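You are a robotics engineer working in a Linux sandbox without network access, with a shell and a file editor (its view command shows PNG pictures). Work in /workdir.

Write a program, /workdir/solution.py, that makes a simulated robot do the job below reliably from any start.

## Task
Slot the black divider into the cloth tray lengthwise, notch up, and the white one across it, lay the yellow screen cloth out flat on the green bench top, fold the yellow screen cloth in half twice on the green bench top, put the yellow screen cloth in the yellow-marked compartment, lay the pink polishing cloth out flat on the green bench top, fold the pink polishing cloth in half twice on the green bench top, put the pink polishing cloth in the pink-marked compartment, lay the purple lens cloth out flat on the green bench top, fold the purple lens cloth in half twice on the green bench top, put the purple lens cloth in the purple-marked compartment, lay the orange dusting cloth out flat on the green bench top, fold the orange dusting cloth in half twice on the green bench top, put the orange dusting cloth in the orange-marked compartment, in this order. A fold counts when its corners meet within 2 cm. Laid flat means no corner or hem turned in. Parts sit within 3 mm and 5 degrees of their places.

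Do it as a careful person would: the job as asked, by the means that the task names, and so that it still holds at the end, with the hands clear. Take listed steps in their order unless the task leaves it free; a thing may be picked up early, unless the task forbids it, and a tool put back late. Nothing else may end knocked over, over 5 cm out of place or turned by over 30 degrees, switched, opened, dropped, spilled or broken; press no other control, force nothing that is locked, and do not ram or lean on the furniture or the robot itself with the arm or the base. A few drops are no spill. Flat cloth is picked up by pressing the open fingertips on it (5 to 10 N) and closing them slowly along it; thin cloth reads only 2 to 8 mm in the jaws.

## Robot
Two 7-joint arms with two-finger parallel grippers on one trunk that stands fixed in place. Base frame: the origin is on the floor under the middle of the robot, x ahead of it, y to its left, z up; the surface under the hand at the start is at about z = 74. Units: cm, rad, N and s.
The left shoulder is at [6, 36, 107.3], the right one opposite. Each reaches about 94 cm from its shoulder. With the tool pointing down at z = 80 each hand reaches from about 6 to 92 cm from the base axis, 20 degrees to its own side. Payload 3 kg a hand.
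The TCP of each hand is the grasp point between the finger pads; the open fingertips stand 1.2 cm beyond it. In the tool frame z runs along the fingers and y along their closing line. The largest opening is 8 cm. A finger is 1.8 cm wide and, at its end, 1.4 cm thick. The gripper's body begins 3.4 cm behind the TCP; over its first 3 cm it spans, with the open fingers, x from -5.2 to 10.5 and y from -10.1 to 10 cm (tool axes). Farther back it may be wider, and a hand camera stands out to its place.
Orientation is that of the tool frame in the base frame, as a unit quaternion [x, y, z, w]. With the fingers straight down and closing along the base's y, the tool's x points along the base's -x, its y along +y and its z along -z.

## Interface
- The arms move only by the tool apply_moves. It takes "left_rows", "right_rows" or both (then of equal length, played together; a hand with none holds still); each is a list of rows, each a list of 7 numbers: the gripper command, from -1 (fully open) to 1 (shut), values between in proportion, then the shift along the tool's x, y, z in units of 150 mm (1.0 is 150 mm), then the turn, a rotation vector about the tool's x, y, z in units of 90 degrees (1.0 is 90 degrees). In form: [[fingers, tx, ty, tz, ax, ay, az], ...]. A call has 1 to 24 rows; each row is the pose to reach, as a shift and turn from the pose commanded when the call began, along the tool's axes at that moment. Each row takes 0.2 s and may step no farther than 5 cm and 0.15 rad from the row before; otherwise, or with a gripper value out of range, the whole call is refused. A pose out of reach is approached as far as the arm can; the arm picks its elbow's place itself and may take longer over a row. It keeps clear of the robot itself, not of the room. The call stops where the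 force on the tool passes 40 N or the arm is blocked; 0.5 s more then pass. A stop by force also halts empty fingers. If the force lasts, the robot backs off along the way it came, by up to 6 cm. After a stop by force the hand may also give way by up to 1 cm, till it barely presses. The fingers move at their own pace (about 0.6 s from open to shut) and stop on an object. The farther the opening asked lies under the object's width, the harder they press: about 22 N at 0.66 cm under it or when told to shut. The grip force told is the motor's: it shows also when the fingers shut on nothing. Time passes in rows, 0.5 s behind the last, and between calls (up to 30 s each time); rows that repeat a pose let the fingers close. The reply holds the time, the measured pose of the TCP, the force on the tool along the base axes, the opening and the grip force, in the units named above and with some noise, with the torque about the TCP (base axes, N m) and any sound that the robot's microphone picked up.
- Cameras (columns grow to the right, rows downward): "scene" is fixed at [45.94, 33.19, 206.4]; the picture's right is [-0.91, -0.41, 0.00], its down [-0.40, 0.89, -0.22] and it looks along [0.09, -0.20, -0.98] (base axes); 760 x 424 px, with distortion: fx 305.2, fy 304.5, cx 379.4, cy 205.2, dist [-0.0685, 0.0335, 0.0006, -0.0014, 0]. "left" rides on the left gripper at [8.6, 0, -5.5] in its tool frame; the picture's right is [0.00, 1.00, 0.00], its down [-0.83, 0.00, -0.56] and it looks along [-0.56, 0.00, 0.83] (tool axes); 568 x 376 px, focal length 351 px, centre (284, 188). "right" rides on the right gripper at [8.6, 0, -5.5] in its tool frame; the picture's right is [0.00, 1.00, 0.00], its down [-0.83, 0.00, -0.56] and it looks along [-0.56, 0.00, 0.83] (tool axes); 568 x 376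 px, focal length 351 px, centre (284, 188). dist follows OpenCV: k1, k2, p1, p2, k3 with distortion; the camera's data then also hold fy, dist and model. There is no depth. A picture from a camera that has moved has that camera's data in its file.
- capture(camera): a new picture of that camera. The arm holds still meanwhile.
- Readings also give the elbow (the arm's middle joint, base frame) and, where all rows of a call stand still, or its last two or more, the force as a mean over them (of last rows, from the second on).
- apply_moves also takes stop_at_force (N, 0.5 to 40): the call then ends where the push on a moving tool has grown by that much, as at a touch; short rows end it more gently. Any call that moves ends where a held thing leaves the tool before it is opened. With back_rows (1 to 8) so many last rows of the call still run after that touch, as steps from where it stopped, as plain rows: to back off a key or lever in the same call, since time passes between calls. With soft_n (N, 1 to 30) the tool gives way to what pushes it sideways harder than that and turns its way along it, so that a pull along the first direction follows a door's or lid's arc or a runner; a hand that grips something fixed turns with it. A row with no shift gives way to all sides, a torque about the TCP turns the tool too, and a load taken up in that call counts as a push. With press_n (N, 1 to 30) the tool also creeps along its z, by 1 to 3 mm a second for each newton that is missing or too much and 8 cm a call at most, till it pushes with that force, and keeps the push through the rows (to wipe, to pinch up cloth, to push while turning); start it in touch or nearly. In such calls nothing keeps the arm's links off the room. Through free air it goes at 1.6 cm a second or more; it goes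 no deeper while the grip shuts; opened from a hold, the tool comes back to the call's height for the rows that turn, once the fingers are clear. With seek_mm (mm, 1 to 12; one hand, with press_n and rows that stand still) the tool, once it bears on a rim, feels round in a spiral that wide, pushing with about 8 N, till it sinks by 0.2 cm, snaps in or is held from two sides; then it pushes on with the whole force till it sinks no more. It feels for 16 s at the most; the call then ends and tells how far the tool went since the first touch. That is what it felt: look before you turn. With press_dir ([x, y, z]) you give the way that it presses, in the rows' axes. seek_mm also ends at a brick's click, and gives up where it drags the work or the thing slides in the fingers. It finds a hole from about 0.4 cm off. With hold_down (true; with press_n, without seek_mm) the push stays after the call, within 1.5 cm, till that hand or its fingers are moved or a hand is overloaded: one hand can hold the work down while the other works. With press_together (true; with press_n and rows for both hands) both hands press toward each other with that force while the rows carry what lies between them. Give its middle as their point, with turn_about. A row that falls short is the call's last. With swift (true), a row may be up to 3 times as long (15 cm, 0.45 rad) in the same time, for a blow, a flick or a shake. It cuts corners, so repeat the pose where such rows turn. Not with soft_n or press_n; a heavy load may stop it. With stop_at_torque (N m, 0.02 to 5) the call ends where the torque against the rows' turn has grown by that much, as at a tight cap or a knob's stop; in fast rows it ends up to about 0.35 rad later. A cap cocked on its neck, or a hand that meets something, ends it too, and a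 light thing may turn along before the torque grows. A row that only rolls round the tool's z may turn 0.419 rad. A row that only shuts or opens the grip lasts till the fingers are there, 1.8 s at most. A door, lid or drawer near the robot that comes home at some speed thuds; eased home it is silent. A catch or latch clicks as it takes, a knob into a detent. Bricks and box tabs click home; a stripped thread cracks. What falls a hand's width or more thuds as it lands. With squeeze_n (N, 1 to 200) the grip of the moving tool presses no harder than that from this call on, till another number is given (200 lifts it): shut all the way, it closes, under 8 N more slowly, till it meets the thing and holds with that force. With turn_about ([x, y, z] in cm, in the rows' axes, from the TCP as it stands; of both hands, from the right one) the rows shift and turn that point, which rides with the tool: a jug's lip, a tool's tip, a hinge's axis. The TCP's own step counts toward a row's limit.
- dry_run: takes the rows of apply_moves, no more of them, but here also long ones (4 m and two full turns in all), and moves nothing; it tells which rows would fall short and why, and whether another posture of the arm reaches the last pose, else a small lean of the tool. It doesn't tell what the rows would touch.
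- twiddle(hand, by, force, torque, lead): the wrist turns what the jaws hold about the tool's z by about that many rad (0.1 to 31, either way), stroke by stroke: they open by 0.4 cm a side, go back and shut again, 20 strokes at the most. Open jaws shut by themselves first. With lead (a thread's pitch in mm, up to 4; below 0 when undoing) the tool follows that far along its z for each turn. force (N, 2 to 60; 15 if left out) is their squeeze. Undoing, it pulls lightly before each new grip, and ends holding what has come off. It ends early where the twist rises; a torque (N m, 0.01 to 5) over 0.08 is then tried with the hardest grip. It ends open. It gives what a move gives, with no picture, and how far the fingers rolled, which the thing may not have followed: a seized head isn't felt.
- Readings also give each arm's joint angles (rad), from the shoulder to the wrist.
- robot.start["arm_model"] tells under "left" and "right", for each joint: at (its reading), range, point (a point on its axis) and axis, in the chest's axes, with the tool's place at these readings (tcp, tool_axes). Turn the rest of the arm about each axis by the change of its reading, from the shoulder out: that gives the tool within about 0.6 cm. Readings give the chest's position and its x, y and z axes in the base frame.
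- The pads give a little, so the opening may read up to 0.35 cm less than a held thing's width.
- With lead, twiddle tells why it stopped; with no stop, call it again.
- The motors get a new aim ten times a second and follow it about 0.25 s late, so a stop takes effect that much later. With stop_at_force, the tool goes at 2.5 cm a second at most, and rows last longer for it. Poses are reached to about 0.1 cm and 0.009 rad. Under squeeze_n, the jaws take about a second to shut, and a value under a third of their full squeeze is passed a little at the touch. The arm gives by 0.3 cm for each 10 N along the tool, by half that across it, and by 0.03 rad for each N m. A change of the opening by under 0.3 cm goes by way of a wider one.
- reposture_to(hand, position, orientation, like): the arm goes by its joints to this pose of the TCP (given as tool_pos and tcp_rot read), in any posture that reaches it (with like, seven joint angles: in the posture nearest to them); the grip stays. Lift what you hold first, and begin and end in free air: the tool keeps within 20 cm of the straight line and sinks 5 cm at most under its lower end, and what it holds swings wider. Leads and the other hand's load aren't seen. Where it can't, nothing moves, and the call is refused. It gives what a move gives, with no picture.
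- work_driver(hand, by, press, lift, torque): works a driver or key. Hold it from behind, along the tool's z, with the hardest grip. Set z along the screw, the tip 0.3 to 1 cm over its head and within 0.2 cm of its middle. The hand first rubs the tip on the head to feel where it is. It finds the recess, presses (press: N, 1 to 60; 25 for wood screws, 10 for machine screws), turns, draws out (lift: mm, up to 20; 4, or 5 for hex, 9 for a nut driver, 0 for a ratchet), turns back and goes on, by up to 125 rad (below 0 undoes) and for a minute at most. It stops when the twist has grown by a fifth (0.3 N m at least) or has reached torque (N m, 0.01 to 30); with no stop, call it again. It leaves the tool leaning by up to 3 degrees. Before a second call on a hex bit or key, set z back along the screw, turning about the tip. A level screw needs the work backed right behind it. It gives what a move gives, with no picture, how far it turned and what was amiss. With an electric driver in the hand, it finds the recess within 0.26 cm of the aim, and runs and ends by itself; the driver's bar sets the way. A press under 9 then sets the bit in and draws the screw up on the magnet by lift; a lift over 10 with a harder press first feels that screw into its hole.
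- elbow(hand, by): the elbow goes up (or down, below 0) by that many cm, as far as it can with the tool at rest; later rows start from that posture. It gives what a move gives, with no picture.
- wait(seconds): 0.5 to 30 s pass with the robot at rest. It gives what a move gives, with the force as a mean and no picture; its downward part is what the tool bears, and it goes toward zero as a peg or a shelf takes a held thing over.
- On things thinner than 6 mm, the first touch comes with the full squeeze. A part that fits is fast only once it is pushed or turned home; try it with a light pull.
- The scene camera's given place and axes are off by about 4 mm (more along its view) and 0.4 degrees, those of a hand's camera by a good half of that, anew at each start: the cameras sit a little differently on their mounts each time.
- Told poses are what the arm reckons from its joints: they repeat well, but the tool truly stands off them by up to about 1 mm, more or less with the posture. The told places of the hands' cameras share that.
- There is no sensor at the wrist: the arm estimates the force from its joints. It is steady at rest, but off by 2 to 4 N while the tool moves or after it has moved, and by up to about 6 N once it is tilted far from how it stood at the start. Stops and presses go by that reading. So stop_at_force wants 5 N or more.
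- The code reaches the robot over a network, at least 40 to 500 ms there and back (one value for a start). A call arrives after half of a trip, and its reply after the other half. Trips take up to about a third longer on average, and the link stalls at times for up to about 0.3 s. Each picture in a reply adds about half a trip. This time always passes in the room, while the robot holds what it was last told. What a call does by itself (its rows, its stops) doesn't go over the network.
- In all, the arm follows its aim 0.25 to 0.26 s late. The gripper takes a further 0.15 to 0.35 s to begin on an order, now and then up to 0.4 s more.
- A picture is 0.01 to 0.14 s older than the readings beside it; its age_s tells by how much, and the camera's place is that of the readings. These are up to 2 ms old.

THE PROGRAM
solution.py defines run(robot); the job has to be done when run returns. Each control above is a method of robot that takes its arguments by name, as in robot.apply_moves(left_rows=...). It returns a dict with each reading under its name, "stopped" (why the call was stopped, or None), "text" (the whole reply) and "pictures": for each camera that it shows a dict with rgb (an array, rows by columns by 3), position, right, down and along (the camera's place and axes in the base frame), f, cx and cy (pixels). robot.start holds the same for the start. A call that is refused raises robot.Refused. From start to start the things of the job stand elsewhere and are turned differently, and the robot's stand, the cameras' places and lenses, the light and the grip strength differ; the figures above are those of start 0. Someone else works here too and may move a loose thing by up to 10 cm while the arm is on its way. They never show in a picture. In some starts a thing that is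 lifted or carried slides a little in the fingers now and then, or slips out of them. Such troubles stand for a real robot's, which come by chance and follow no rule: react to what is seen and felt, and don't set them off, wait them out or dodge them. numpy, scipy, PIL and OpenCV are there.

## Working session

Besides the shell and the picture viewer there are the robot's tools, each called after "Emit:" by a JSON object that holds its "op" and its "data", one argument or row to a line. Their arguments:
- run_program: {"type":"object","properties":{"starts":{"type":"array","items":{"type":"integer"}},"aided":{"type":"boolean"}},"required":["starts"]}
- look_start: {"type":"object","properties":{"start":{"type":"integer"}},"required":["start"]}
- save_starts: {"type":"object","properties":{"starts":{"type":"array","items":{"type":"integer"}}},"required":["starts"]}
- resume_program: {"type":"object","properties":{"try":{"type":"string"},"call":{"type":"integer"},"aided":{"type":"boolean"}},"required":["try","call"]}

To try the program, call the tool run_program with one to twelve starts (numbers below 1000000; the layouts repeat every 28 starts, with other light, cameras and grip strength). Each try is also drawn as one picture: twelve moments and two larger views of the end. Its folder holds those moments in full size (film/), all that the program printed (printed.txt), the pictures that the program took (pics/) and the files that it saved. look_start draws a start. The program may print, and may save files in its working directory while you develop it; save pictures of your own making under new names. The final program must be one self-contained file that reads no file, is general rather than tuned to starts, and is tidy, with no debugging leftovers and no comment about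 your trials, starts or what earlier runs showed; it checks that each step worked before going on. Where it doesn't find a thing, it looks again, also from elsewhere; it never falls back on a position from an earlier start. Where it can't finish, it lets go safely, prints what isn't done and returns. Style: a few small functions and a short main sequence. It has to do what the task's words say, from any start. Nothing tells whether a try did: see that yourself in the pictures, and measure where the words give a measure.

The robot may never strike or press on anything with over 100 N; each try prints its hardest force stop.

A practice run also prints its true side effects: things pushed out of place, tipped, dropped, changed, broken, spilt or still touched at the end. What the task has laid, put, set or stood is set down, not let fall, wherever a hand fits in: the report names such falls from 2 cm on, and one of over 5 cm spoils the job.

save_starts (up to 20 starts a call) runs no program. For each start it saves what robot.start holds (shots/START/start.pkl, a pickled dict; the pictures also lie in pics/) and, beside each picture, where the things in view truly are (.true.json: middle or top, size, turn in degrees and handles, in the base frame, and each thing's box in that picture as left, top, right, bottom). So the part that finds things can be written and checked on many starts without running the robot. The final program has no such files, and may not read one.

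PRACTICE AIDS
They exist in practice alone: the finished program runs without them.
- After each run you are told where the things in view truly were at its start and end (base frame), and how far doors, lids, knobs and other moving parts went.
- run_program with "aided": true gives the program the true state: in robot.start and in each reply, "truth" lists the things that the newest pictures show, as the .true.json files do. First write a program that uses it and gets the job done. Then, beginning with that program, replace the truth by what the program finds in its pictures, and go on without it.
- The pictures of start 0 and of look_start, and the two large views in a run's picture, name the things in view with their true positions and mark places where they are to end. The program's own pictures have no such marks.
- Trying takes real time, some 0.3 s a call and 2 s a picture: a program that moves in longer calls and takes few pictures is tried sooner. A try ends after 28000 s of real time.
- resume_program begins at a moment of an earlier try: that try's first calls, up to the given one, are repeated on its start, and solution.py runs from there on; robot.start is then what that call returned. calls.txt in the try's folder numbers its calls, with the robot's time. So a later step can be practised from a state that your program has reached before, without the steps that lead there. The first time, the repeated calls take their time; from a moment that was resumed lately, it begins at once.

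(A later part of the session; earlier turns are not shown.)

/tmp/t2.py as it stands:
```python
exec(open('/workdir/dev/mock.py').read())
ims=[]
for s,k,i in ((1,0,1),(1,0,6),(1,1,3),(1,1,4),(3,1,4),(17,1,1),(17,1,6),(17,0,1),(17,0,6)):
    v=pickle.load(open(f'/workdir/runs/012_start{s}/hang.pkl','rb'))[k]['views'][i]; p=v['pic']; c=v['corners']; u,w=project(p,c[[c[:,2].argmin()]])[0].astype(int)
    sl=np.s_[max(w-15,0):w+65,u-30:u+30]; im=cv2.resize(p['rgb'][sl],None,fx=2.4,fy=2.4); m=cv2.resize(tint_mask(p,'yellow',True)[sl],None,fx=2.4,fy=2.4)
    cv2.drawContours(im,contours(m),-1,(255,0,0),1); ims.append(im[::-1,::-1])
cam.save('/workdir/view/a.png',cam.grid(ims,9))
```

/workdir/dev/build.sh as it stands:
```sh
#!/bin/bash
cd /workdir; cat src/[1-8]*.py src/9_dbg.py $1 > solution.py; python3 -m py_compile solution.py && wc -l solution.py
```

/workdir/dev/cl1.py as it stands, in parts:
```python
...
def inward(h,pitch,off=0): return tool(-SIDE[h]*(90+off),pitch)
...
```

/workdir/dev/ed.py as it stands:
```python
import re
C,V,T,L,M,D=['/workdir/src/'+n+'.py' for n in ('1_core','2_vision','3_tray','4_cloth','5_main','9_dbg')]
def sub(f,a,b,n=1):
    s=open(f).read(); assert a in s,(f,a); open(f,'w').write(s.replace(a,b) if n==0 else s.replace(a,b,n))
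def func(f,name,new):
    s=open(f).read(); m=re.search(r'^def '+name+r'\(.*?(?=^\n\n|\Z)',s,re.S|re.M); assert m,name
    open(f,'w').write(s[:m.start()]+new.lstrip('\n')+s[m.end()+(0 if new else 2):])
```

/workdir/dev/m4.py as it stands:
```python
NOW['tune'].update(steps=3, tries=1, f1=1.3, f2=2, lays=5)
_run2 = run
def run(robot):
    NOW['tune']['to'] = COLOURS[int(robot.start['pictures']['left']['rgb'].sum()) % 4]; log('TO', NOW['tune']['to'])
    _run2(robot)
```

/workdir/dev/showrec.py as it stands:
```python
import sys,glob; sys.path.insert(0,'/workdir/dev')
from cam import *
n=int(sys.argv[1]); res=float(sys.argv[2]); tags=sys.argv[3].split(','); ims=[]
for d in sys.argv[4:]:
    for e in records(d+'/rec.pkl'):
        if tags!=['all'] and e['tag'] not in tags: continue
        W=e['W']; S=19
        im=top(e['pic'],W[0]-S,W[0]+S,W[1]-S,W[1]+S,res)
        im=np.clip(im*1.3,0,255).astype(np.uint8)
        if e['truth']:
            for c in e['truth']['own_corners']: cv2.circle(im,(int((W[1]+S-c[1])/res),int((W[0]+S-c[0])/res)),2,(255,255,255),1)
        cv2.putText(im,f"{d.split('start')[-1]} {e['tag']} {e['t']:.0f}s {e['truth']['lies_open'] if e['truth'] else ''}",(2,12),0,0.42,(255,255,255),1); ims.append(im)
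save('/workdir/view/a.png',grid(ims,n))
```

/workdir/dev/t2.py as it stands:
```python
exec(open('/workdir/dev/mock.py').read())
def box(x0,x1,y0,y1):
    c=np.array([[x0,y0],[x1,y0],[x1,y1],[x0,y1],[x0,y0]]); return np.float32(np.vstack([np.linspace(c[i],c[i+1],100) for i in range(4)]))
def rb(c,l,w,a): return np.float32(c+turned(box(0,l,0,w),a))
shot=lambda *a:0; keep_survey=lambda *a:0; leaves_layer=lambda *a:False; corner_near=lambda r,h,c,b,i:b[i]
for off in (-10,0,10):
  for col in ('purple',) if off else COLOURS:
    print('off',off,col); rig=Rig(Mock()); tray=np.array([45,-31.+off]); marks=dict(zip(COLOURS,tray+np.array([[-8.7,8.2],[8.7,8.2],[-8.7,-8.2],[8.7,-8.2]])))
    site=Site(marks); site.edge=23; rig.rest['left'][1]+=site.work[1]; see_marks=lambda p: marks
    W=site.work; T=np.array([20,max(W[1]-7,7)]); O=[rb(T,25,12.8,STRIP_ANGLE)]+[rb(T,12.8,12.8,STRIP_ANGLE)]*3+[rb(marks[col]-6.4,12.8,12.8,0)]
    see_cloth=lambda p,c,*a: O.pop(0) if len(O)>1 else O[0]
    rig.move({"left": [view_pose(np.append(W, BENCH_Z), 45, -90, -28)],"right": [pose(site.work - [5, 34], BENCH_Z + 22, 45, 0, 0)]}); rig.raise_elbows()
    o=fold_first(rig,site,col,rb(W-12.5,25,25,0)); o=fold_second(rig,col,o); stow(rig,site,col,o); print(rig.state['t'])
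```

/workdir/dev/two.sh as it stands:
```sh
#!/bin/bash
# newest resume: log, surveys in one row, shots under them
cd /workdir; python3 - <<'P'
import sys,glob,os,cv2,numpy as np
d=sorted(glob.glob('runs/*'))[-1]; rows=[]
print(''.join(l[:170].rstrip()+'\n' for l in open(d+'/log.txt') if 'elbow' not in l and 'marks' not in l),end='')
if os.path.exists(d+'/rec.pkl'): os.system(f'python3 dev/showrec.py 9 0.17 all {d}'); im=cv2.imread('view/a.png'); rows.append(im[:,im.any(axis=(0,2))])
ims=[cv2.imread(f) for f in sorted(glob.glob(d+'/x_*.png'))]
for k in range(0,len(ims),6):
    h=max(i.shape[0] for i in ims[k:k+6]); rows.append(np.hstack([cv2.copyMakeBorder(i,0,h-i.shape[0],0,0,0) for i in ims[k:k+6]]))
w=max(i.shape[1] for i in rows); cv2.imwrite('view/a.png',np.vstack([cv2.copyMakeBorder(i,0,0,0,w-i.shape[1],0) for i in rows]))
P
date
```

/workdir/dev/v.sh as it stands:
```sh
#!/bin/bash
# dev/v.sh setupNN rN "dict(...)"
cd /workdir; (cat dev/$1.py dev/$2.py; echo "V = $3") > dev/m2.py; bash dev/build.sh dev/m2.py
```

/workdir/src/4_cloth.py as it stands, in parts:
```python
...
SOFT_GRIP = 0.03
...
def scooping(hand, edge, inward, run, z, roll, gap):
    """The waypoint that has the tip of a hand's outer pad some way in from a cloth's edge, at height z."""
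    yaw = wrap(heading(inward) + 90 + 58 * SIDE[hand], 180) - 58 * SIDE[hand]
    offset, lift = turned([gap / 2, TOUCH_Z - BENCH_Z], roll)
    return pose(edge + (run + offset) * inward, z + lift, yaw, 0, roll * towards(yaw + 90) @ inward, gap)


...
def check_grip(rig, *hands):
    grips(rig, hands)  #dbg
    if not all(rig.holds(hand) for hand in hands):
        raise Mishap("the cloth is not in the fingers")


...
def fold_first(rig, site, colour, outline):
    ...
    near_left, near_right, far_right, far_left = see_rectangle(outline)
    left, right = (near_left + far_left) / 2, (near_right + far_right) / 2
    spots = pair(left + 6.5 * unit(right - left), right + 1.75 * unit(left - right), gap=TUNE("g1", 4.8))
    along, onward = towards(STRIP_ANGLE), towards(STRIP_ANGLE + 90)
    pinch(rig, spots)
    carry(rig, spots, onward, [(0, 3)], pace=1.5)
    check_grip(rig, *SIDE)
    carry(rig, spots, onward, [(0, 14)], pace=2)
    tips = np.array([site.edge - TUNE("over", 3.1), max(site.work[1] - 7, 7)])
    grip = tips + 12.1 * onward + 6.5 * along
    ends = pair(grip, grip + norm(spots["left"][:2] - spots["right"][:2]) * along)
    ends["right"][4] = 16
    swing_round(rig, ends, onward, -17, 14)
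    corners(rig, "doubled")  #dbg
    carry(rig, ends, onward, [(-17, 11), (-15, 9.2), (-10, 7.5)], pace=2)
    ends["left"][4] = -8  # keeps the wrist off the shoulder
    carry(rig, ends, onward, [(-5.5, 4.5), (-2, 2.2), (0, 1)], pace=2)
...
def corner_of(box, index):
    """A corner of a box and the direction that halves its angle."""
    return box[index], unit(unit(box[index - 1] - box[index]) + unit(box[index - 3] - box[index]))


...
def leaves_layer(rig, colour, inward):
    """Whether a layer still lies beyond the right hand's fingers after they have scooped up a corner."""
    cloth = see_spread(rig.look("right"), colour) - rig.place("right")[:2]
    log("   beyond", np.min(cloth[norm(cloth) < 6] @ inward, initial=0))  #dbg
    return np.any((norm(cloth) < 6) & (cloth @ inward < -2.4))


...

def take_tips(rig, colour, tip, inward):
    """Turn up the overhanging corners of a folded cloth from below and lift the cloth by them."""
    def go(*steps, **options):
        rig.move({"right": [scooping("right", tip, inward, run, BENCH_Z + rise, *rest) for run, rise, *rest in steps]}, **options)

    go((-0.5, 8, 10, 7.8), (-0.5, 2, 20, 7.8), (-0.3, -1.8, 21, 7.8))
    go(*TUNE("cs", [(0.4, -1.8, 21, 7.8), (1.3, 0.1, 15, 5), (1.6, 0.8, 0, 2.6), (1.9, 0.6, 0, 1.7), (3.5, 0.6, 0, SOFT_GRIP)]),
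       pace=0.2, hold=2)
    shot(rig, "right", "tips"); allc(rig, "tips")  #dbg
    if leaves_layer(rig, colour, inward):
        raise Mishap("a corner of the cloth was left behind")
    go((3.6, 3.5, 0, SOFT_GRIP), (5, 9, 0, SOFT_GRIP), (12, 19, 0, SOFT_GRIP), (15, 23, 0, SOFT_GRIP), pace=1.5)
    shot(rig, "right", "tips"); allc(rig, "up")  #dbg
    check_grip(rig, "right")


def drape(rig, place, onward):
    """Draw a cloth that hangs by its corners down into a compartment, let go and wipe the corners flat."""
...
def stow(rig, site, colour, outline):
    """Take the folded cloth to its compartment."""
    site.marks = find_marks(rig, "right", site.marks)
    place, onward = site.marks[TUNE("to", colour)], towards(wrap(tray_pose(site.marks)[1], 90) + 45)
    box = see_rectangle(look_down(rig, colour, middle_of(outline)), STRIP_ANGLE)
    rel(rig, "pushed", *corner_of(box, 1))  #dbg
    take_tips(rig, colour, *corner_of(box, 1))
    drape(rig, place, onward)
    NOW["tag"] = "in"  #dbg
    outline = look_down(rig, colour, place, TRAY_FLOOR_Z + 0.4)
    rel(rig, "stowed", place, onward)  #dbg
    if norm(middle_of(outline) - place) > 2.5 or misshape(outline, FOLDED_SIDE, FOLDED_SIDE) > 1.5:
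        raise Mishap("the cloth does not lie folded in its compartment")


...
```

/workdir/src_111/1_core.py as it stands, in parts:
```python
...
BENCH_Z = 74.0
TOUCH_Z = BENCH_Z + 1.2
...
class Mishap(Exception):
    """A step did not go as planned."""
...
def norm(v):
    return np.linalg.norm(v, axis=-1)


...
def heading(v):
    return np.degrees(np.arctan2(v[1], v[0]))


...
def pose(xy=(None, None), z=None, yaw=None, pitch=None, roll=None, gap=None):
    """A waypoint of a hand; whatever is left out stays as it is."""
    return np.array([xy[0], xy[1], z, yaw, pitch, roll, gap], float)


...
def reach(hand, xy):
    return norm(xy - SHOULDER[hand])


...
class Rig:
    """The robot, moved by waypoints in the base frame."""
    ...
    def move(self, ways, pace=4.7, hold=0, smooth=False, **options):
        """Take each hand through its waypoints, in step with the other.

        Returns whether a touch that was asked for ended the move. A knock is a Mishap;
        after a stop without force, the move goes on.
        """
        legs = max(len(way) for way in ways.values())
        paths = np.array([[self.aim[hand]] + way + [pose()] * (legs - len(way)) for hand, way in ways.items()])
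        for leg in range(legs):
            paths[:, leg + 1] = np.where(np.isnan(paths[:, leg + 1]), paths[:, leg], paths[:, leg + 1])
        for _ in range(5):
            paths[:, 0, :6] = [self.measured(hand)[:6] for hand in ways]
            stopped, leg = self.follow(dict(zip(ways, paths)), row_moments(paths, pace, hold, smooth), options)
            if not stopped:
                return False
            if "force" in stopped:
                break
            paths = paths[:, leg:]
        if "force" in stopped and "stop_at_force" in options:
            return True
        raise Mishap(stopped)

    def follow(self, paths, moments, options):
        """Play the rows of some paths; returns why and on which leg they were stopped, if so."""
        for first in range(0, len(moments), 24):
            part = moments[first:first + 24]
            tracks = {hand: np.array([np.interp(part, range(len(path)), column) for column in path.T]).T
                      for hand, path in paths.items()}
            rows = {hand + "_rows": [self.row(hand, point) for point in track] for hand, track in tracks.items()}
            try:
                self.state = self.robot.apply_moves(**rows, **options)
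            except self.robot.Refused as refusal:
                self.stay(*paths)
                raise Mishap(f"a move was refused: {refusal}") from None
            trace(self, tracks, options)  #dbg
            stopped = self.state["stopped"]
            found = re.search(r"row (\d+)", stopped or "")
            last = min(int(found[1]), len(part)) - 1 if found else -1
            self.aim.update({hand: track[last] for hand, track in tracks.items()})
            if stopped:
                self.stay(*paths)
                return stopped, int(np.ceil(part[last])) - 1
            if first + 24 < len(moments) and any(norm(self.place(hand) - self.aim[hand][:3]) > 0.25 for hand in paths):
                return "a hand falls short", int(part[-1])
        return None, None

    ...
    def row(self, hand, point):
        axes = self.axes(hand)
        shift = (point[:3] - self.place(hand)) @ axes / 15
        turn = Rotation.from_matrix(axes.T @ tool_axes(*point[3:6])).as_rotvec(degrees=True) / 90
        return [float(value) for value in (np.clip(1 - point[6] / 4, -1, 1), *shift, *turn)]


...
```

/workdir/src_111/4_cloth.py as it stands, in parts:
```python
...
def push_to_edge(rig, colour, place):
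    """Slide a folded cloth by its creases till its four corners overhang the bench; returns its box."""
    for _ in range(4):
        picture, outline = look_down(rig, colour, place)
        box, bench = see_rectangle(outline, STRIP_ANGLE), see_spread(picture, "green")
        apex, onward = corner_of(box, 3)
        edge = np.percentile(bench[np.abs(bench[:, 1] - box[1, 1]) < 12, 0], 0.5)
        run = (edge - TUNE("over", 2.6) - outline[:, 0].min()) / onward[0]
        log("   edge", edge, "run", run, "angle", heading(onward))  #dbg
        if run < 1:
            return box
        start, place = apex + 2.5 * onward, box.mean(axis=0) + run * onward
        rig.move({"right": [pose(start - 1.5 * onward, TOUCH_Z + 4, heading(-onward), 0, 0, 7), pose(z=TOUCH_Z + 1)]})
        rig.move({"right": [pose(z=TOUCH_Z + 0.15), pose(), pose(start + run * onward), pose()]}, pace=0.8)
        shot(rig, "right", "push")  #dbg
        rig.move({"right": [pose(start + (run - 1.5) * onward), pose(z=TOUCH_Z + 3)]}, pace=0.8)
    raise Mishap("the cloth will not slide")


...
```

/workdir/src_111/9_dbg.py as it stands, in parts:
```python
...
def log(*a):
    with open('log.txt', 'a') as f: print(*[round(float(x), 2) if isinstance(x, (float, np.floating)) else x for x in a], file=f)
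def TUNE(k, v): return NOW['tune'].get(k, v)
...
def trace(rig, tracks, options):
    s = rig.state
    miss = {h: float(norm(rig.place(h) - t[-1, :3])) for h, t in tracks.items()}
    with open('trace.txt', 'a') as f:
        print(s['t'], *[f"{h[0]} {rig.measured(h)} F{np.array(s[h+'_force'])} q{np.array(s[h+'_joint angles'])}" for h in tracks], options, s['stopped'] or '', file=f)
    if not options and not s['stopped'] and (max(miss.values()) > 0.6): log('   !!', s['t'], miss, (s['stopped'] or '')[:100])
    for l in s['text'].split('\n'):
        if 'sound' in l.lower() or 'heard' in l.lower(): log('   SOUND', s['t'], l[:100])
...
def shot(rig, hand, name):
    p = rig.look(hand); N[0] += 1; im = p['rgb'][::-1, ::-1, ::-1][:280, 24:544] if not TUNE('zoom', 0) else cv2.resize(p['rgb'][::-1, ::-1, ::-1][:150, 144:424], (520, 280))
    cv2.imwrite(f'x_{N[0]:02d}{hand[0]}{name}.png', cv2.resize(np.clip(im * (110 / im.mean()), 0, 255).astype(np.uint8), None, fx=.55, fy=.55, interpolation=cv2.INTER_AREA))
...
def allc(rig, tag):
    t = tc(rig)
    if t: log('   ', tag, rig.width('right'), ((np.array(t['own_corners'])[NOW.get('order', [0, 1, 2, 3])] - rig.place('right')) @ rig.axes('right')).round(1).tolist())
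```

```bash
cd /workdir && python3 - <<'P'
exec(open('dev/ed.py').read())
sub(D,"log('   !!', s['t'], miss, (s['stopped'] or '')[:100])","log('   !!', s['t'], *[round(m, 1) for m in miss.values()], [l[:5] + l[l.find(':'):][:110] for l in s['text'].split('\\n') if 'short' in l])")
func(L,'take_tips','''
def take_tips(rig, colour, brink, overhang, inward):
    """Turn up the corners of a folded cloth that overhang the bench's brink, and lift the cloth by them."""
    def go(*steps, **options):
        """Each step gives run and rise of the outer and of the inner fingertip."""
        spans = [np.subtract(step[2:], step[:2]) for step in steps]
        rig.move({"right": [scooping("right", brink, inward, step[0], BENCH_Z + step[1], heading(span), norm(span))
                            for step, span in zip(steps, spans)]}, **options)

    out = -min(overhang, 3.4) - 0.5
    go((out, 8, out + 7.8, 9), (out, 2, out + 7.2, 5.2), (out, -2.4, out + 7.2, 0.8))
    go((-0.9, -1.8, out + 7.2, 0.8), (-0.9, 0.7, out + 7.2, 2.7), (-0.9, 0.9, 1.1, 1.8), (-0.7, 0.65, 1, 0.65),
       (1 - SOFT_GRIP, 0.65, 1, 0.65), pace=0.18, hold=2)
    shot(rig, "right", "tips"); allc(rig, "tips")  #dbg
    if leaves_layer(rig, colour, inward):
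        raise Mishap("a corner of the cloth was left behind")
    rig.move({"right": [pose(brink + run * inward, TOUCH_Z + rise) for run, rise in ((1.2, 3.5), (3, 9), (10, 19), (13, 23))]}, pace=1.5)
    shot(rig, "right", "tips"); allc(rig, "up")  #dbg
    check_grip(rig, "right")
''')
sub(L,'''    take_tips(rig, colour, *corner_of(box, 1))
    drape(rig, place, onward)
''','''    tip, inward = corner_of(box, 1)
    overhang = (site.edge - tip[0]) / inward[0]
    log("   overhang", overhang)  #dbg
    take_tips(rig, colour, tip + overhang * inward, overhang, inward)
    drape(rig, place, onward)
''')
sub(L,'TUNE("over", 3.1)','TUNE("over", 2.6)')
sub(C,'''            stopped = self.state["stopped"]
            found = re.search(r"row (\\d+)", stopped or "")
''','''            stopped, short = self.state["stopped"], re.search("out of reach.*", self.state["text"])
            if short and len(paths) == 2 and not stopped:  # such a row ends a call of both hands
                stopped = short[0]
            found = re.search(r"rows? (\\d+)", stopped or "")
''')
P
grep -h "!!" runs/110*/log.txt runs/108*/log.txt | wc -l; grep -h "!!" runs/110*/log.txt | head -20 | cut -c1-100
```

```text
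12
   !! 21.5 {'left': 7.577684225296884, 'right': 1.54301652615907} 
   !! 344.0 {'left': 0.22712523826261746, 'right': 0.637752756734273} 
   !! 472.1 {'left': 9.475377296430525, 'right': 9.126811706021256} 
   !! 565.5 {'right': 4.698766332966165, 'left': 0.06949115143324794} 
```

```bash
cd /workdir && python3 - <<'P'
exec(open('dev/ed.py').read())
sub(C,'''        for _ in range(5):
            paths[:, 0, :6]''','''        for attempt in range(5):
            paths[:, 0, :6]''')
sub(C,'''            paths = paths[:, leg:]
        if "force" in stopped and "stop_at_force" in options:
            return True
''','''            paths = paths[:, min(leg + (attempt > 1 and "reach" in stopped), paths.shape[1] - 2):]
        if "reach" in stopped or "force" in stopped and "stop_at_force" in options:
            return "force" in stopped
''')
P
bash dev/build.sh && python3 dev/t2.py 2>&1 | cut -c1-200 | grep -v "tight" | sort | uniq -c | head -20; bash dev/v.sh setup32 r16 "dict(iron=1,f1=2,f2=3,to='orange')"
```

```text
1344 solution.py
      4 161.8
      1 164.8
      1 168.6
      1 off -10 purple
      1 off 0 orange
      1 off 0 pink
      1 off 0 purple
      1 off 0 yellow
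      1 off 10 purple
1366 solution.py
```

Emit:
{"op": "resume_program", "data": {
  "try": "081_start32",
  "call": 128,
  "aided": true
}}

```text
start 32: the program ran to its end; ended at 496 s after 91 calls; force stops 0; side effects: none; picture: runs/118_start32/film.png
truly, at the start (base frame, cm): black divider middle [68.6, 5.7, 76.5], turned -80.0 degrees; white divider middle [73.8, 6.6, 76.5], turned -80.0 degrees; yellow screen cloth middle [35.2, 27.4, 75.7], its own corners [[38.9, 26.5, 74.1], [34.3, 35.1, 74.1], [31.3, 21.8, 74.6], [36.6, 16.1, 74.2]], 22% lying open; green bench top top [63.0, 2.5, 74.0], turned 90.0 degrees; yellow-marked compartment top [36.3, -22.8, 74.4], turned -90.0 degrees; pink polishing cloth middle [37.8, 51.6, 75.8], its own corners [[39.9, 44.9, 74.1], [32.3, 53.0, 74.1], [33.4, 63.5, 74.1], [42.4, 48.2, 74.2]], 38% lying open; pink-marked compartment top [53.7, -22.8, 74.4], turned -90.0 degrees; purple lens cloth middle [59.2, 52.7, 75.5], its own corners [[61.9, 57.5, 74.1], [56.0, 63.1, 74.1], [49.4, 58.6, 75.8], [58.7, 49.1, 74.1]], 38% lying open; purple-marked compartment top [36.3, -39.2, 74.4], turned -90.0 degrees; orange dusting cloth middle [64.5, 19.1, 77.4], its own corners [[62.5, 12.9, 74.9], [57.1, 19.4, 74.1], [61.9, 18.4, 78.7], [74.6, 16.9, 77.0]], 23% lying open; orange-marked compartment top [53.7, -39.2, 74.4], turned -90.0 degrees; divider stand middle [71.2, 6.1, 75.0], turned -80.0 degrees; cloth tray middle [45.0, -31.0, 76.0], turned -90.0 degrees
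truly, at the end (base frame, cm): black divider middle [68.6, 5.7, 76.5], turned -80.0 degrees; white divider middle [73.8, 6.6, 76.5], turned -80.0 degrees; yellow screen cloth middle [53.1, -39.5, 75.0], its own corners [[58.4, -33.0, 75.8], [59.2, -33.5, 75.3], [58.5, -33.5, 75.2], [57.3, -35.2, 74.5]], 26% lying open; green bench top top [63.0, 2.5, 74.0], turned 90.0 degrees; yellow-marked compartment top [36.3, -22.8, 74.4], turned -90.0 degrees; pink polishing cloth middle [37.8, 51.6, 75.8], its own corners [[39.9, 44.9, 74.1], [32.3, 53.0, 74.1], [33.4, 63.5, 74.1], [42.4, 48.2, 74.2]], 38% lying open; pink-marked compartment top [53.7, -22.8, 74.4], turned -90.0 degrees; purple lens cloth middle [59.2, 52.7, 75.5], its own corners [[61.9, 57.5, 74.1], [56.0, 63.1, 74.1], [49.4, 58.6, 75.8], [58.7, 49.1, 74.1]], 38% lying open; purple-marked compartment top [36.3, -39.2, 74.4], turned -90.0 degrees; orange dusting cloth middle [84.3, 33.4, 76.1], its own corners [[79.6, 31.6, 74.1], [77.7, 32.6, 74.1], [78.4, 37.2, 74.2], [85.6, 31.7, 74.1]], 25% lying open; orange-marked compartment top [53.7, -39.2, 74.4], turned -90.0 degrees; cloth tray middle [45.0, -31.0, 76.0], turned -90.0 degrees; black test plug middle [68.4, -67.7, 74.5], turned -90.0 degrees; black lead middle [56.9, -71.7, 74.3]; divider stand middle [71.2, 6.1, 75.0], turned -80.0 degrees
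```

```bash
cd /workdir && bash dev/two.sh | tail -n +6
```

```text
   pinch 352.9 0 [75.47, 75.39] [(22.3, 0.21), (3.6, 0.23)]
   grips 0.21 26.6 [ 6.2 10.5  3.2] 0.23 28.6 [  2.3 -10.3   3.5]
   grips 0.21 26.3 [ 6.3  0.6 12.3] 0.23 28.3 [ 5.4 -0.3 10.7]
   corners doubled [[43.5, -5.2, 77.4], [40.9, -7.8, 77.4], [19.3, 0.1, 76.5], [20.0, 2.6, 76.5]]
 survey yellow f1 t 377.2 area 314 (0.52, 75.8) [ 0.4  0.9 24.6 24.7 24.9 25. ]
  shape [12.79 25.13 12.29 24.97] blunt 0.54 ragged 0.48
   tip at [20.84  8.36]
   rel strip [[-0.0, -0.1, 0.1], [-0.3, -0.1, 0.3], [-24.9, -0.2, 0.4], [-25.0, 0.0, -0.5]] 25.0
   scoop 391.5 {'right': (74.01, 0.26)}
   grips 0.26 27.7 [ 0.6 -0.  -0. ]
   beyond -0.34
   grips 0.26 27.7 [ 0.6 -0.  -0. ]
   rel scooped [[-4.6, 0.3, 1.8], [-4.6, 0.3, 2.4], [-24.9, -0.2, 0.4], [-25.0, 0.0, -0.5]] 20.7
   pinch 401.8 0 [75.44] [(2.8, 0.23)]
   grips 0.23 28.0 [-10.4  -1.1   0.5] 0.26 27.7 [ 0.6 -0.  -0. ]
   end moved [0.3, -0.0]
   grips 0.23 28.0 [-9.9  1.6  5.1] 0.36 28.4 [0.5 0.1 0. ]
   rel land [[1.7, 0.7, 1.7], [1.7, 0.5, 2.4], [0.6, 0.0, 1.1], [0.2, 0.2, -0.7]] 3.4
   rel opened [[0.4, 0.4, 1.1], [-0.6, 0.6, 0.6], [0.2, -0.1, 0.3], [0.3, 0.2, -0.7]] 1.8
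   rel wiped [[0.3, 0.3, 1.0], [-0.6, 0.6, 0.5], [0.2, -0.1, 0.2], [0.3, 0.2, -0.7]] 1.7
 survey yellow f2 t 428.1 area 162 (0.27, 76.1) [0.9 1.  1.  1.1 1.5 1.7]
   rel patted [[0.3, 0.3, 1.0], [-0.5, 0.6, 0.6], [0.2, -0.1, 0.3], [0.3, 0.2, -0.7]] 1.7
 survey yellow f2 t 445.7 area 164 (0.27, 75.4) [0.8 0.9 1.  1.1 1.6 1.7]
   rel folded [[0.3, 0.3, 1.0], [-0.5, 0.6, 0.6], [0.2, -0.1, 0.3], [0.3, 0.2, -0.7]] 1.7
  shape [12.59 13.23 12.74 12.8 ] blunt 0.61 ragged 0.49
 survey yellow f2 t 453.9 area 164 (0.27, 75.4) [0.8 0.9 1.  1.1 1.6 1.7]
   rel pushed [[0.9, -0.5, 1.0], [0.6, 0.2, 0.6], [0.6, -0.8, 0.3], [0.9, -0.6, -0.7]] 1.7
   overhang 3.28
   !! 458.6 0.9 ["right: row 20 (row 20: the arm would meet the robot's body; short by 1.0 cm and 0.0 rad)"]
   !! 459.8 1.6 ["right: row 3 (row 3: the arm would meet the robot's body; short by 0.3 cm and 0.035 rad)"]
    tips 0.44 [[0.6, -0.1, -1.3], [-0.3, 0.0, -1.1], [0.5, 0.0, -0.5], [0.5, 0.1, 1.5]]
   beyond -0.99
    up 0.44 [[0.6, -0.1, -1.3], [-0.3, 0.1, -1.1], [0.6, 0.1, -0.5], [0.5, 0.2, 1.5]]
   grips 0.44 19.6 [ 0.6  0.1 -0.5]
   rel drape [[4.2, 1.0, 4.0], [4.2, -0.1, 3.9], [4.4, 0.6, 3.3], [4.4, 0.3, 1.2]] 2.9
   rel let go [[7.4, 0.9, 2.5], [7.6, 0.2, 2.0], [7.2, 0.6, 1.8], [5.6, 0.2, 0.5]] 2.8
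 survey yellow in t 495.6 area 159 (0.26, 76.3) [0.7 0.8 1.1 2.2 2.7 2.8]
   rel stowed [[7.6, 1.0, 1.8], [7.8, 0.1, 1.3], [7.3, 0.6, 1.2], [5.3, 0.2, 0.5]] 2.8
  shape [12.57 12.43 12.6  12.94] blunt 0.46 ragged 0.38
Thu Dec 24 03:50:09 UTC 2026
```

View /workdir/view/a.png

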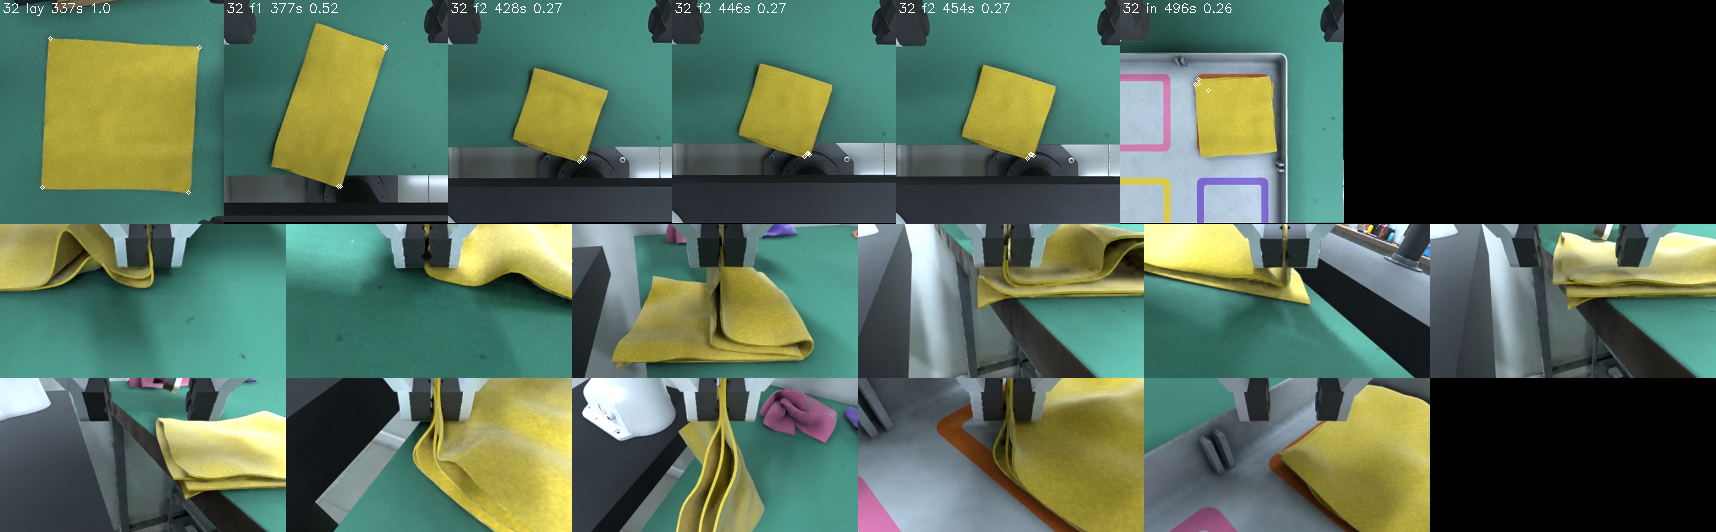

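```bash
cd /workdir && cut -c1-130 runs/118*/trace.txt | awk '$1>457 && $1<470'; cat > dev/p1.py <<'P'
def run(robot):
    rig = Rig(robot)
    def ok(p): return 'every row' in robot.dry_run(right_rows=[rig.row('right', p)])['text']
    rig.move({'left': [rig.rest['left']], 'right': [pose((27, 8), 84, 117, 0, -10, 8)]})
    for ang, pitch in ((27, 0), (27, 15), (27, -15), (45, 0), (45, 15), (10, 0), (-153, 0)):
        out = []
        for z, roll in ((75.5, 15), (74.7, 15), (74.7, 21), (74.2, 24), (74.7, 30), (77, 24)):
            lo, hi = 16, 28
            for _ in range(6):
                m = (lo + hi) / 2
                lo, hi = (lo, m) if ok(pose((m, 9), z, ang + 90, pitch, -roll if ang > 0 else roll, 8)) else (m, hi)
            out.append(round(hi, 1))
        log(ang, pitch, out)
P
bash dev/build.sh dev/p1.py
```

```text
458.6 r [ 22.57   9.81  75.22 116.08   0.08 -23.89   8.01] F[-0.8 -0.8 -0.1] q[ 1.25  0.52 -0.09  2.32 -1.63  0.23  0.75] {} 
459.8 r [ 22.67   9.94  75.17 116.16   0.09 -25.27   6.81] F[ 1.2 -0.8 -0.7] q[ 1.26  0.52 -0.1   2.31 -1.68  0.24  0.81] {} 
464.4 r [ 23.92  10.47  75.87 116.24  -0.22   0.13   0.44] F[-2.7 -0.5  1.4] q[ 0.69  0.56  0.42  2.32 -0.64  0.37 -0.37] {} 
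469.1 r [ 34.84  15.8   98.19 116.15   0.41  -0.01   0.44] F[-0.4 -0.1 -0.4] q[ 0.4   0.29  0.7   2.01 -0.23  0.92 -0.81] {} 
1357 solution.py
```

Emit:
{"op": "run_program", "data": {
  "starts": [27],
  "aided": true
}}

```text
start 27: the program ran to its end; ended at 23 s after 253 calls; force stops 0; side effects: none; picture: runs/119_start27/film.png
truly, at the start (base frame, cm): black divider middle [67.5, 4.0, 76.5], turned -91.0 degrees; white divider middle [72.6, 3.9, 76.5], turned -91.0 degrees; yellow screen cloth middle [35.2, 37.4, 75.7], its own corners [[38.9, 36.5, 74.1], [34.3, 45.1, 74.1], [31.3, 31.8, 74.6], [36.6, 26.1, 74.2]], 22% lying open; green bench top top [63.0, 12.5, 74.0], turned 90.0 degrees; yellow-marked compartment top [36.3, -12.8, 74.4], turned -90.0 degrees; pink polishing cloth middle [37.8, 61.6, 75.8], its own corners [[39.9, 54.9, 74.1], [32.3, 63.0, 74.1], [33.4, 73.5, 74.1], [42.4, 58.2, 74.2]], 38% lying open; pink-marked compartment top [53.7, -12.8, 74.4], turned -90.0 degrees; purple lens cloth middle [64.7, 57.0, 75.8], its own corners [[66.8, 60.0, 74.1], [62.8, 66.6, 74.3], [52.3, 60.8, 74.7], [62.9, 50.3, 74.1]], 34% lying open; purple-marked compartment top [36.3, -29.2, 74.4], turned -90.0 degrees; orange dusting cloth middle [62.4, 39.1, 75.7], its own corners [[58.1, 32.6, 74.2], [55.2, 39.8, 74.2], [63.8, 39.4, 77.3], [74.0, 38.4, 74.1]], 31% lying open; orange-marked compartment top [53.7, -29.2, 74.4], turned -90.0 degrees; cloth tray middle [45.0, -21.0, 76.0], turned -90.0 degrees; divider stand middle [70.1, 3.9, 75.0], turned -91.0 degrees
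truly, at the end (base frame, cm): black divider middle [67.5, 4.0, 76.5], turned -91.0 degrees; white divider middle [72.6, 3.9, 76.5], turned -91.0 degrees; yellow screen cloth middle [35.2, 37.4, 75.7], its own corners [[38.9, 36.5, 74.1], [34.3, 45.1, 74.1], [31.3, 31.8, 74.6], [36.6, 26.1, 74.2]], 22% lying open; green bench top top [63.0, 12.5, 74.0], turned 90.0 degrees; yellow-marked compartment top [36.3, -12.8, 74.4], turned -90.0 degrees; pink polishing cloth middle [37.8, 61.6, 75.8], its own corners [[39.9, 54.9, 74.1], [32.3, 63.0, 74.1], [33.4, 73.5, 74.1], [42.4, 58.2, 74.2]], 38% lying open; pink-marked compartment top [53.7, -12.8, 74.4], turned -90.0 degrees; purple lens cloth middle [64.7, 57.0, 75.8], its own corners [[66.8, 60.0, 74.1], [62.8, 66.6, 74.3], [52.3, 60.8, 74.7], [62.9, 50.3, 74.1]], 34% lying open; purple-marked compartment top [36.3, -29.2, 74.4], turned -90.0 degrees; orange dusting cloth middle [62.4, 39.1, 75.7], its own corners [[58.1, 32.6, 74.2], [55.2, 39.8, 74.2], [63.8, 39.4, 77.3], [74.0, 38.4, 74.1]], 31% lying open; orange-marked compartment top [53.7, -29.2, 74.4], turned -90.0 degrees; cloth tray middle [45.0, -21.0, 76.0], turned -90.0 degrees; divider stand middle [70.1, 3.9, 75.0], turned -91.0 degrees
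```

```bash
cd /workdir && cat runs/119*/log.txt | cut -c1-200
```

```text
27 0 [21.2, 21.8, 22.6, 26.5, 26.9, 20.9]
27 15 [21.4, 21.8, 22.0, 25.9, 26.7, 21.1]
27 -15 [21.2, 22.0, 22.6, 26.7, 27.1, 20.5]
45 0 [20.7, 21.1, 21.6, 24.8, 25.2, 20.1]
45 15 [20.9, 21.1, 21.4, 24.4, 25.2, 20.7]
10 0 [21.6, 22.0, 22.6, 27.1, 27.6, 20.9]
-153 0 [21.4, 22.0, 22.6, 26.7, 27.2, 20.9]
```

```bash
cd /workdir && python3 - <<'P'
exec(open('dev/ed.py').read())
sub(L,'''    go((out, 8, out + 7.8, 9), (out, 2, out + 7.2, 5.2), (out, -2.4, out + 7.2, 0.8))
    go((-0.9, -1.8, out + 7.2, 0.8), (-0.9, 0.7, out + 7.2, 2.7), (-0.9, 0.9, 1.1, 1.8), (-0.7, 0.65, 1, 0.65),
''','''    go((out, 8, out + 7.9, 9), (out, 2, out + 7.5, 4.7), (out, -1.2, out + 7.5, 1.5))
    go((-2.7, -1.95, 4.8, 0.72), (-0.9, -1.5, 4.8, 0.72), (-0.9, 0.7, 4.8, 2.8), (-0.9, 0.9, 1.1, 1.7), (-0.7, 0.65, 1, 0.65),
''')
sub(L,'TUNE("over", 2.6)','TUNE("over", 2.7)')
P
bash dev/build.sh dev/m4.py; cp -r src src_119
```

```text
1349 solution.py
```

```bash
cd /workdir && cat dev/flow.sh; python3 dev/showrec.py 8 0.2 lay runs/110_start133 runs/110_start143 runs/110_start141; grep -h "hem\|survey\|scoop\|taut\|grips\|MISHAP" runs/110_start133/log.txt | tail -32 | cut -c1-170
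```

```text
#!/bin/bash
cd /workdir; for d in runs/$1*; do echo -n "== ${d#*start}: "; grep -E "^  hang |MISHAP|DONE|survey|hem flaw|shape|Error|SOUND.*thud" $d/log.txt | sed -E 's/ +/ /g; s/ hang (.)[a-z]* t [0-9.]+ low -([0-9]+).*/\1\2/; s/ hem flaw ([0-9.inf]+).*/h\1/; s/ survey [a-z]+ ([a-z0-9]+) t ([0-9]+)[.0-9]* area ([0-9False]+).* ([0-9.]+) ?\]$/ \1@\2 a\3 d\4/; s/ survey [a-z]+ ([a-z0-9]+) t ([0-9]+)[.0-9]* area ([0-9False]+).*/ \1@\2 a\3/; s/ shape .* blunt ([-0-9.]+) ragged ([0-9.]+)/b\1r\2/; s/\(.([a-z]+).,\)//' | cut -c1-70 | tr '\n' ' '; echo; done
   grips 0.28 12.6 [ 0.4 -0.   0.4]
   grips 0.2 44.1 [2.  0.  0.4]
   grips 0.2 43.6 [1.9 0.  0.4]
   grips 0.16 44.2 [ 5.4 -0.3  2.2]
   grips 0.2 43.9 [ 1.8 -0.   0.4] 0.16 44.2 [ 5.4 -0.2  2.2]
 survey yellow lay t 312.1 area 304 (0.52, 76.3) [ 8.9 16.3 16.7 20.4 24.9 34.8]
  hem flaw 4.3 [37.54 16.32] [56.2 -0.2]
   scoop 329.6 {'left': (74.1, 0.28), 'right': (74.18, 0.24)}
   grips 0.28 26.8 [0.1 0.1 0.4] 0.24 43.9 [ 0.  -0.  -0.6]
   taut 23.16 24.48 [1.6, -2.4, -2.3] [-2.8, 1.3, -1.0] stopped in row 10 (left hand): the force on the tool changed
   grips 0.24 43.9 [0.  0.  0.4] 0.24 44.3 [-0.1  0.  -0.6]
 survey yellow lay t 354.4 area 281 (0.49, 75.9) [10.2 15.5 16.5 18.6 24.1 34.1]
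  hem flaw 8.6 [33.   11.96] [ 49.64 -12.08]
   scoop 371.9 {'left': (74.05, 0.2), 'right': (74.05, 0.28)}
   grips 0.2 43.8 [2.  0.  1.4] 0.28 44.7 [5.  1.6 2.1]
   taut 27.44 25.96 [-0.4, -0.2, -1.7] [0.3, -0.1, -2.4] 
   grips 0.2 44.4 [1.9 0.  1.5] 0.28 44.3 [4.8 1.4 3.8]
 survey yellow lay t 395.6 area 293 (0.49, 78.2) [ 8.2 15.8 17.2 21.7 24.5 32.1]
  hem flaw 4.8 [35.17 14.66] [48.47 -5.69]
   scoop 413.3 {'left': (74.11, 0.0), 'right': (74.15, 0.2)}
   scoop 425.8 {'left': (74.09, 0.08)}
   grips 0.08 44.6 [-2.2  0.6 -0.6] 0.2 19.9 [0.8 0.1 0.2]
 survey yellow lay t 433.9 area 302 (0.51, 77.3) [ 8.6 14.7 15.9 21.3 22.9 31.3]
  hem flaw 12.8 [34.11 12.79] [48.59 -5.89]
   grips 0.2 44.8 [-1.4  0.5  7. ]
   grips 0.0 33.9 [1.4 6.  1.4]
   grips 0.24 17.7 [2.5 0.3 1.5]
   grips 0.24 17.5 [2.4 0.3 1.5]
   grips 0.2 43.8 [4.8 0.5 5.6]
   grips 0.2 44.1 [4.2 1.8 5.8] 0.24 17.9 [2.1 0.1 2.6]
 survey yellow lay t 576.2 area 304 (0.52, 77.6) [10.7 12.2 16.7 22.9 23.  33.4]
MISHAP 576.2 ('yellow',) the cloth does not lie flat
```

View /workdir/view/a.png

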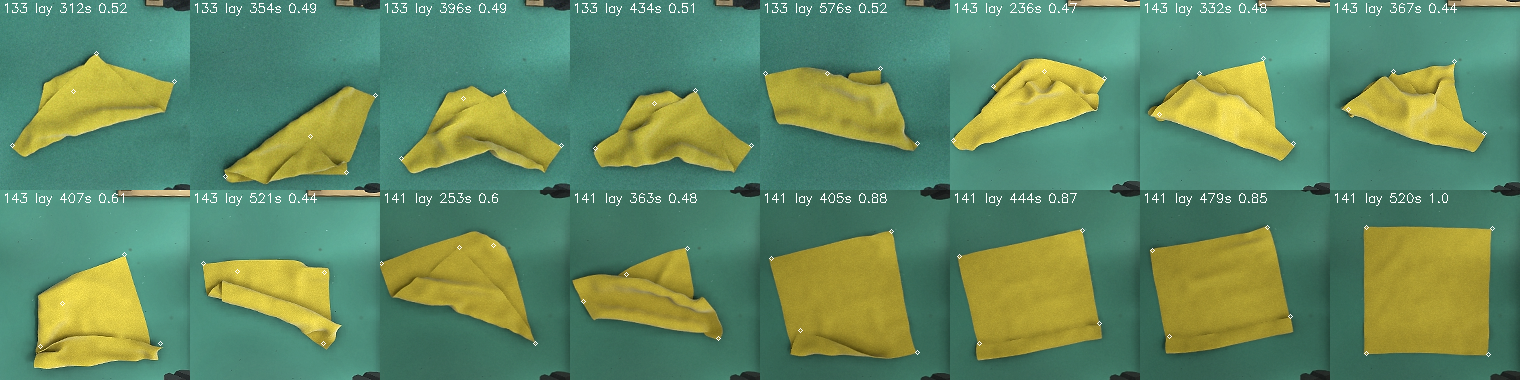

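```bash
cd /workdir && for s in 141 143; do echo == $s; grep -h "hem\|survey\|scoop\|taut\|  hang \|MISHAP\|aim turn\|iron" runs/110_start$s/log.txt | cut -c1-110; done
```

```text
== 141
  hem flaw 17.0 [38.06 34.29] [36.54 16.82]
  hang left t 196.6 low -27.2 margin 0.33
   aim turn 42 corner [ 1.9 -0.1 -1. ] drops [-2.   8.6 22.2 27.6]
  hang right t 226.9 low -30.8 margin 0.34
   aim turn 29 corner [ 5.2 -2.   4. ] drops [-1.1 19.6 20.5 31.3]
 survey yellow lay t 253.4 area 359 (0.6, 76.3) [ 6.7 16.  21.3 22.7 24.4 34.8]
  hem flaw 28.4 [52.37 26.21] [37.26 -4.08]
  hang left t 294.4 low -26.9 margin 0.61
   aim turn -108 corner [ 1.7  0.9 -0.2] drops [ 4.7 17.  21.7 27.2]
  hang right t 331.3 low -32.6 margin 0.3
   aim turn -88 corner [5.4 1.8 4.4] drops [ 1.5 19.8 25.5 33.4]
 survey yellow lay t 362.8 area 288 (0.48, 77.5) [10.2 13.2 19.2 22.4 23.3 27.9]
  hem flaw 2.6 [48.97 25.67] [55.33  3.3 ]
   scoop 378.9 {'left': (74.21, 0.23), 'right': (74.03, 0.19)}
   taut 21.49 25.64 [1.2, -4.7, 0.7] [-0.9, 2.0, -0.7] stopped in row 22 (left hand): the force on the tool ch
 survey yellow lay t 404.6 area 547 (0.88, 76.3) [15.4 23.9 24.6 24.8 26.9 34.8]
   iron 418.8 {'left': (74.24, [3.2, -2.0, 4.7]), 'right': (74.12, [-2.0, -0.6, 3.0])} None
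   iron 436.4 {'left': (74.17, [0.3, -3.0, 3.5]), 'right': (74.19, [1.6, 0.3, 0.7])} None
 survey yellow lay t 444.3 area 537 (0.87, 75.7) [17.8 19.  24.3 25.1 30.6 31. ]
  hem flaw 0.8 [53.79 24.58] [59.03  0.16]
   scoop 460.7 {'left': (74.1, 0.15), 'right': (74.04, 0.0)}
   scoop 472.5 {'right': (74.02, 0.11)}
 survey yellow lay t 479.1 area 529 (0.85, 75.8) [17.5 18.4 23.4 24.5 29.3 30.5]
  hem flaw 2.7 [55.02 24.2 ] [59.59  0.88]
   scoop 496.2 {'left': (74.1, 0.19), 'right': (74.03, 0.19)}
   taut 22.02 23.5 [0.3, -3.7, 1.3] [-0.4, 1.9, -2.2] stopped in row 10 (right hand): the force on the tool ch
 survey yellow lay t 520.4 area 621 (1.0, 74.5) [24.4 25.1 25.2 25.2 35.2 35.5]
MISHAP 520.4 ('yellow',) the cloth does not lie flat
== 143
  hem flaw 16.3 [37.88 33.9 ] [36.13 16.37]
  hang left t 201.0 low -30.2 margin 0.31
   aim turn -7 corner [-2.4 -3.   3.6] drops [ 1.4 17.2 23.1 30.5]
 survey yellow lay t 235.8 area 284 (0.47, 76.5) [10.6 12.2 13.4 22.4 22.8 32.7]
  hem flaw 12.5 [49.91 17.35] [51.12 -4.69]
  hang left t 274.5 low -26.6 margin 0.63
   aim turn -18 corner [ 1.6 -1.  -0.1] drops [ 3.9 19.4 19.8 26.8]
  hang right t 305.1 low -30.2 margin 0.39
   aim turn 73 corner [ 4.8 -1.1  5.8] drops [ 0.7 17.9 22.  30.5]
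 survey yellow lay t 331.5 area 288 (0.48, 77.8) [11.6 13.1 17.8 23.4 23.7 27.5]
  hem flaw 5.4 [44.8 24.3] [54.72  1.55]
   scoop 349.7 {'left': (74.03, 0.0), 'right': (74.08, 0.19)}
   scoop 360.9 {'left': (74.03, 0.0)}
 survey yellow lay t 366.9 area 263 (0.44, 78.0) [11.9 12.3 15.4 22.  23.2 27.6]
  hem flaw 8.3 [45.8  23.45] [54.1   1.51]
   scoop 382.9 {'left': (74.04, 0.22), 'right': (74.08, 0.29)}
   taut 21.67 24.54 [1.8, -3.9, 0.1] [-0.8, 4.8, -0.2] stopped in row 17 (right hand): the force on the tool c
 survey yellow lay t 407.3 area 377 (0.61, 77.6) [10.  15.8 19.1 21.1 23.9 25.1]
  hem flaw 9.1 [45.74 18.39] [53.65  1.16]
  hang left t 445.8 low -19.1 margin 0.31
   aim turn -148 corner [-1.9  1.7 -1.4] drops [ 7.5 12.  15.7 16.6]
  hang right t 495.0 low -31.1 margin 0.3
   aim turn 61 corner [-1.7 -3.3  2.2] drops [ 1.2 16.8 24.6 31.5]
 survey yellow lay t 520.6 area 269 (0.44, 76.6) [ 7.  14.4 17.4 22.7 24.3 29.1]
MISHAP 520.6 ('yellow',) the cloth does not lie flat
```

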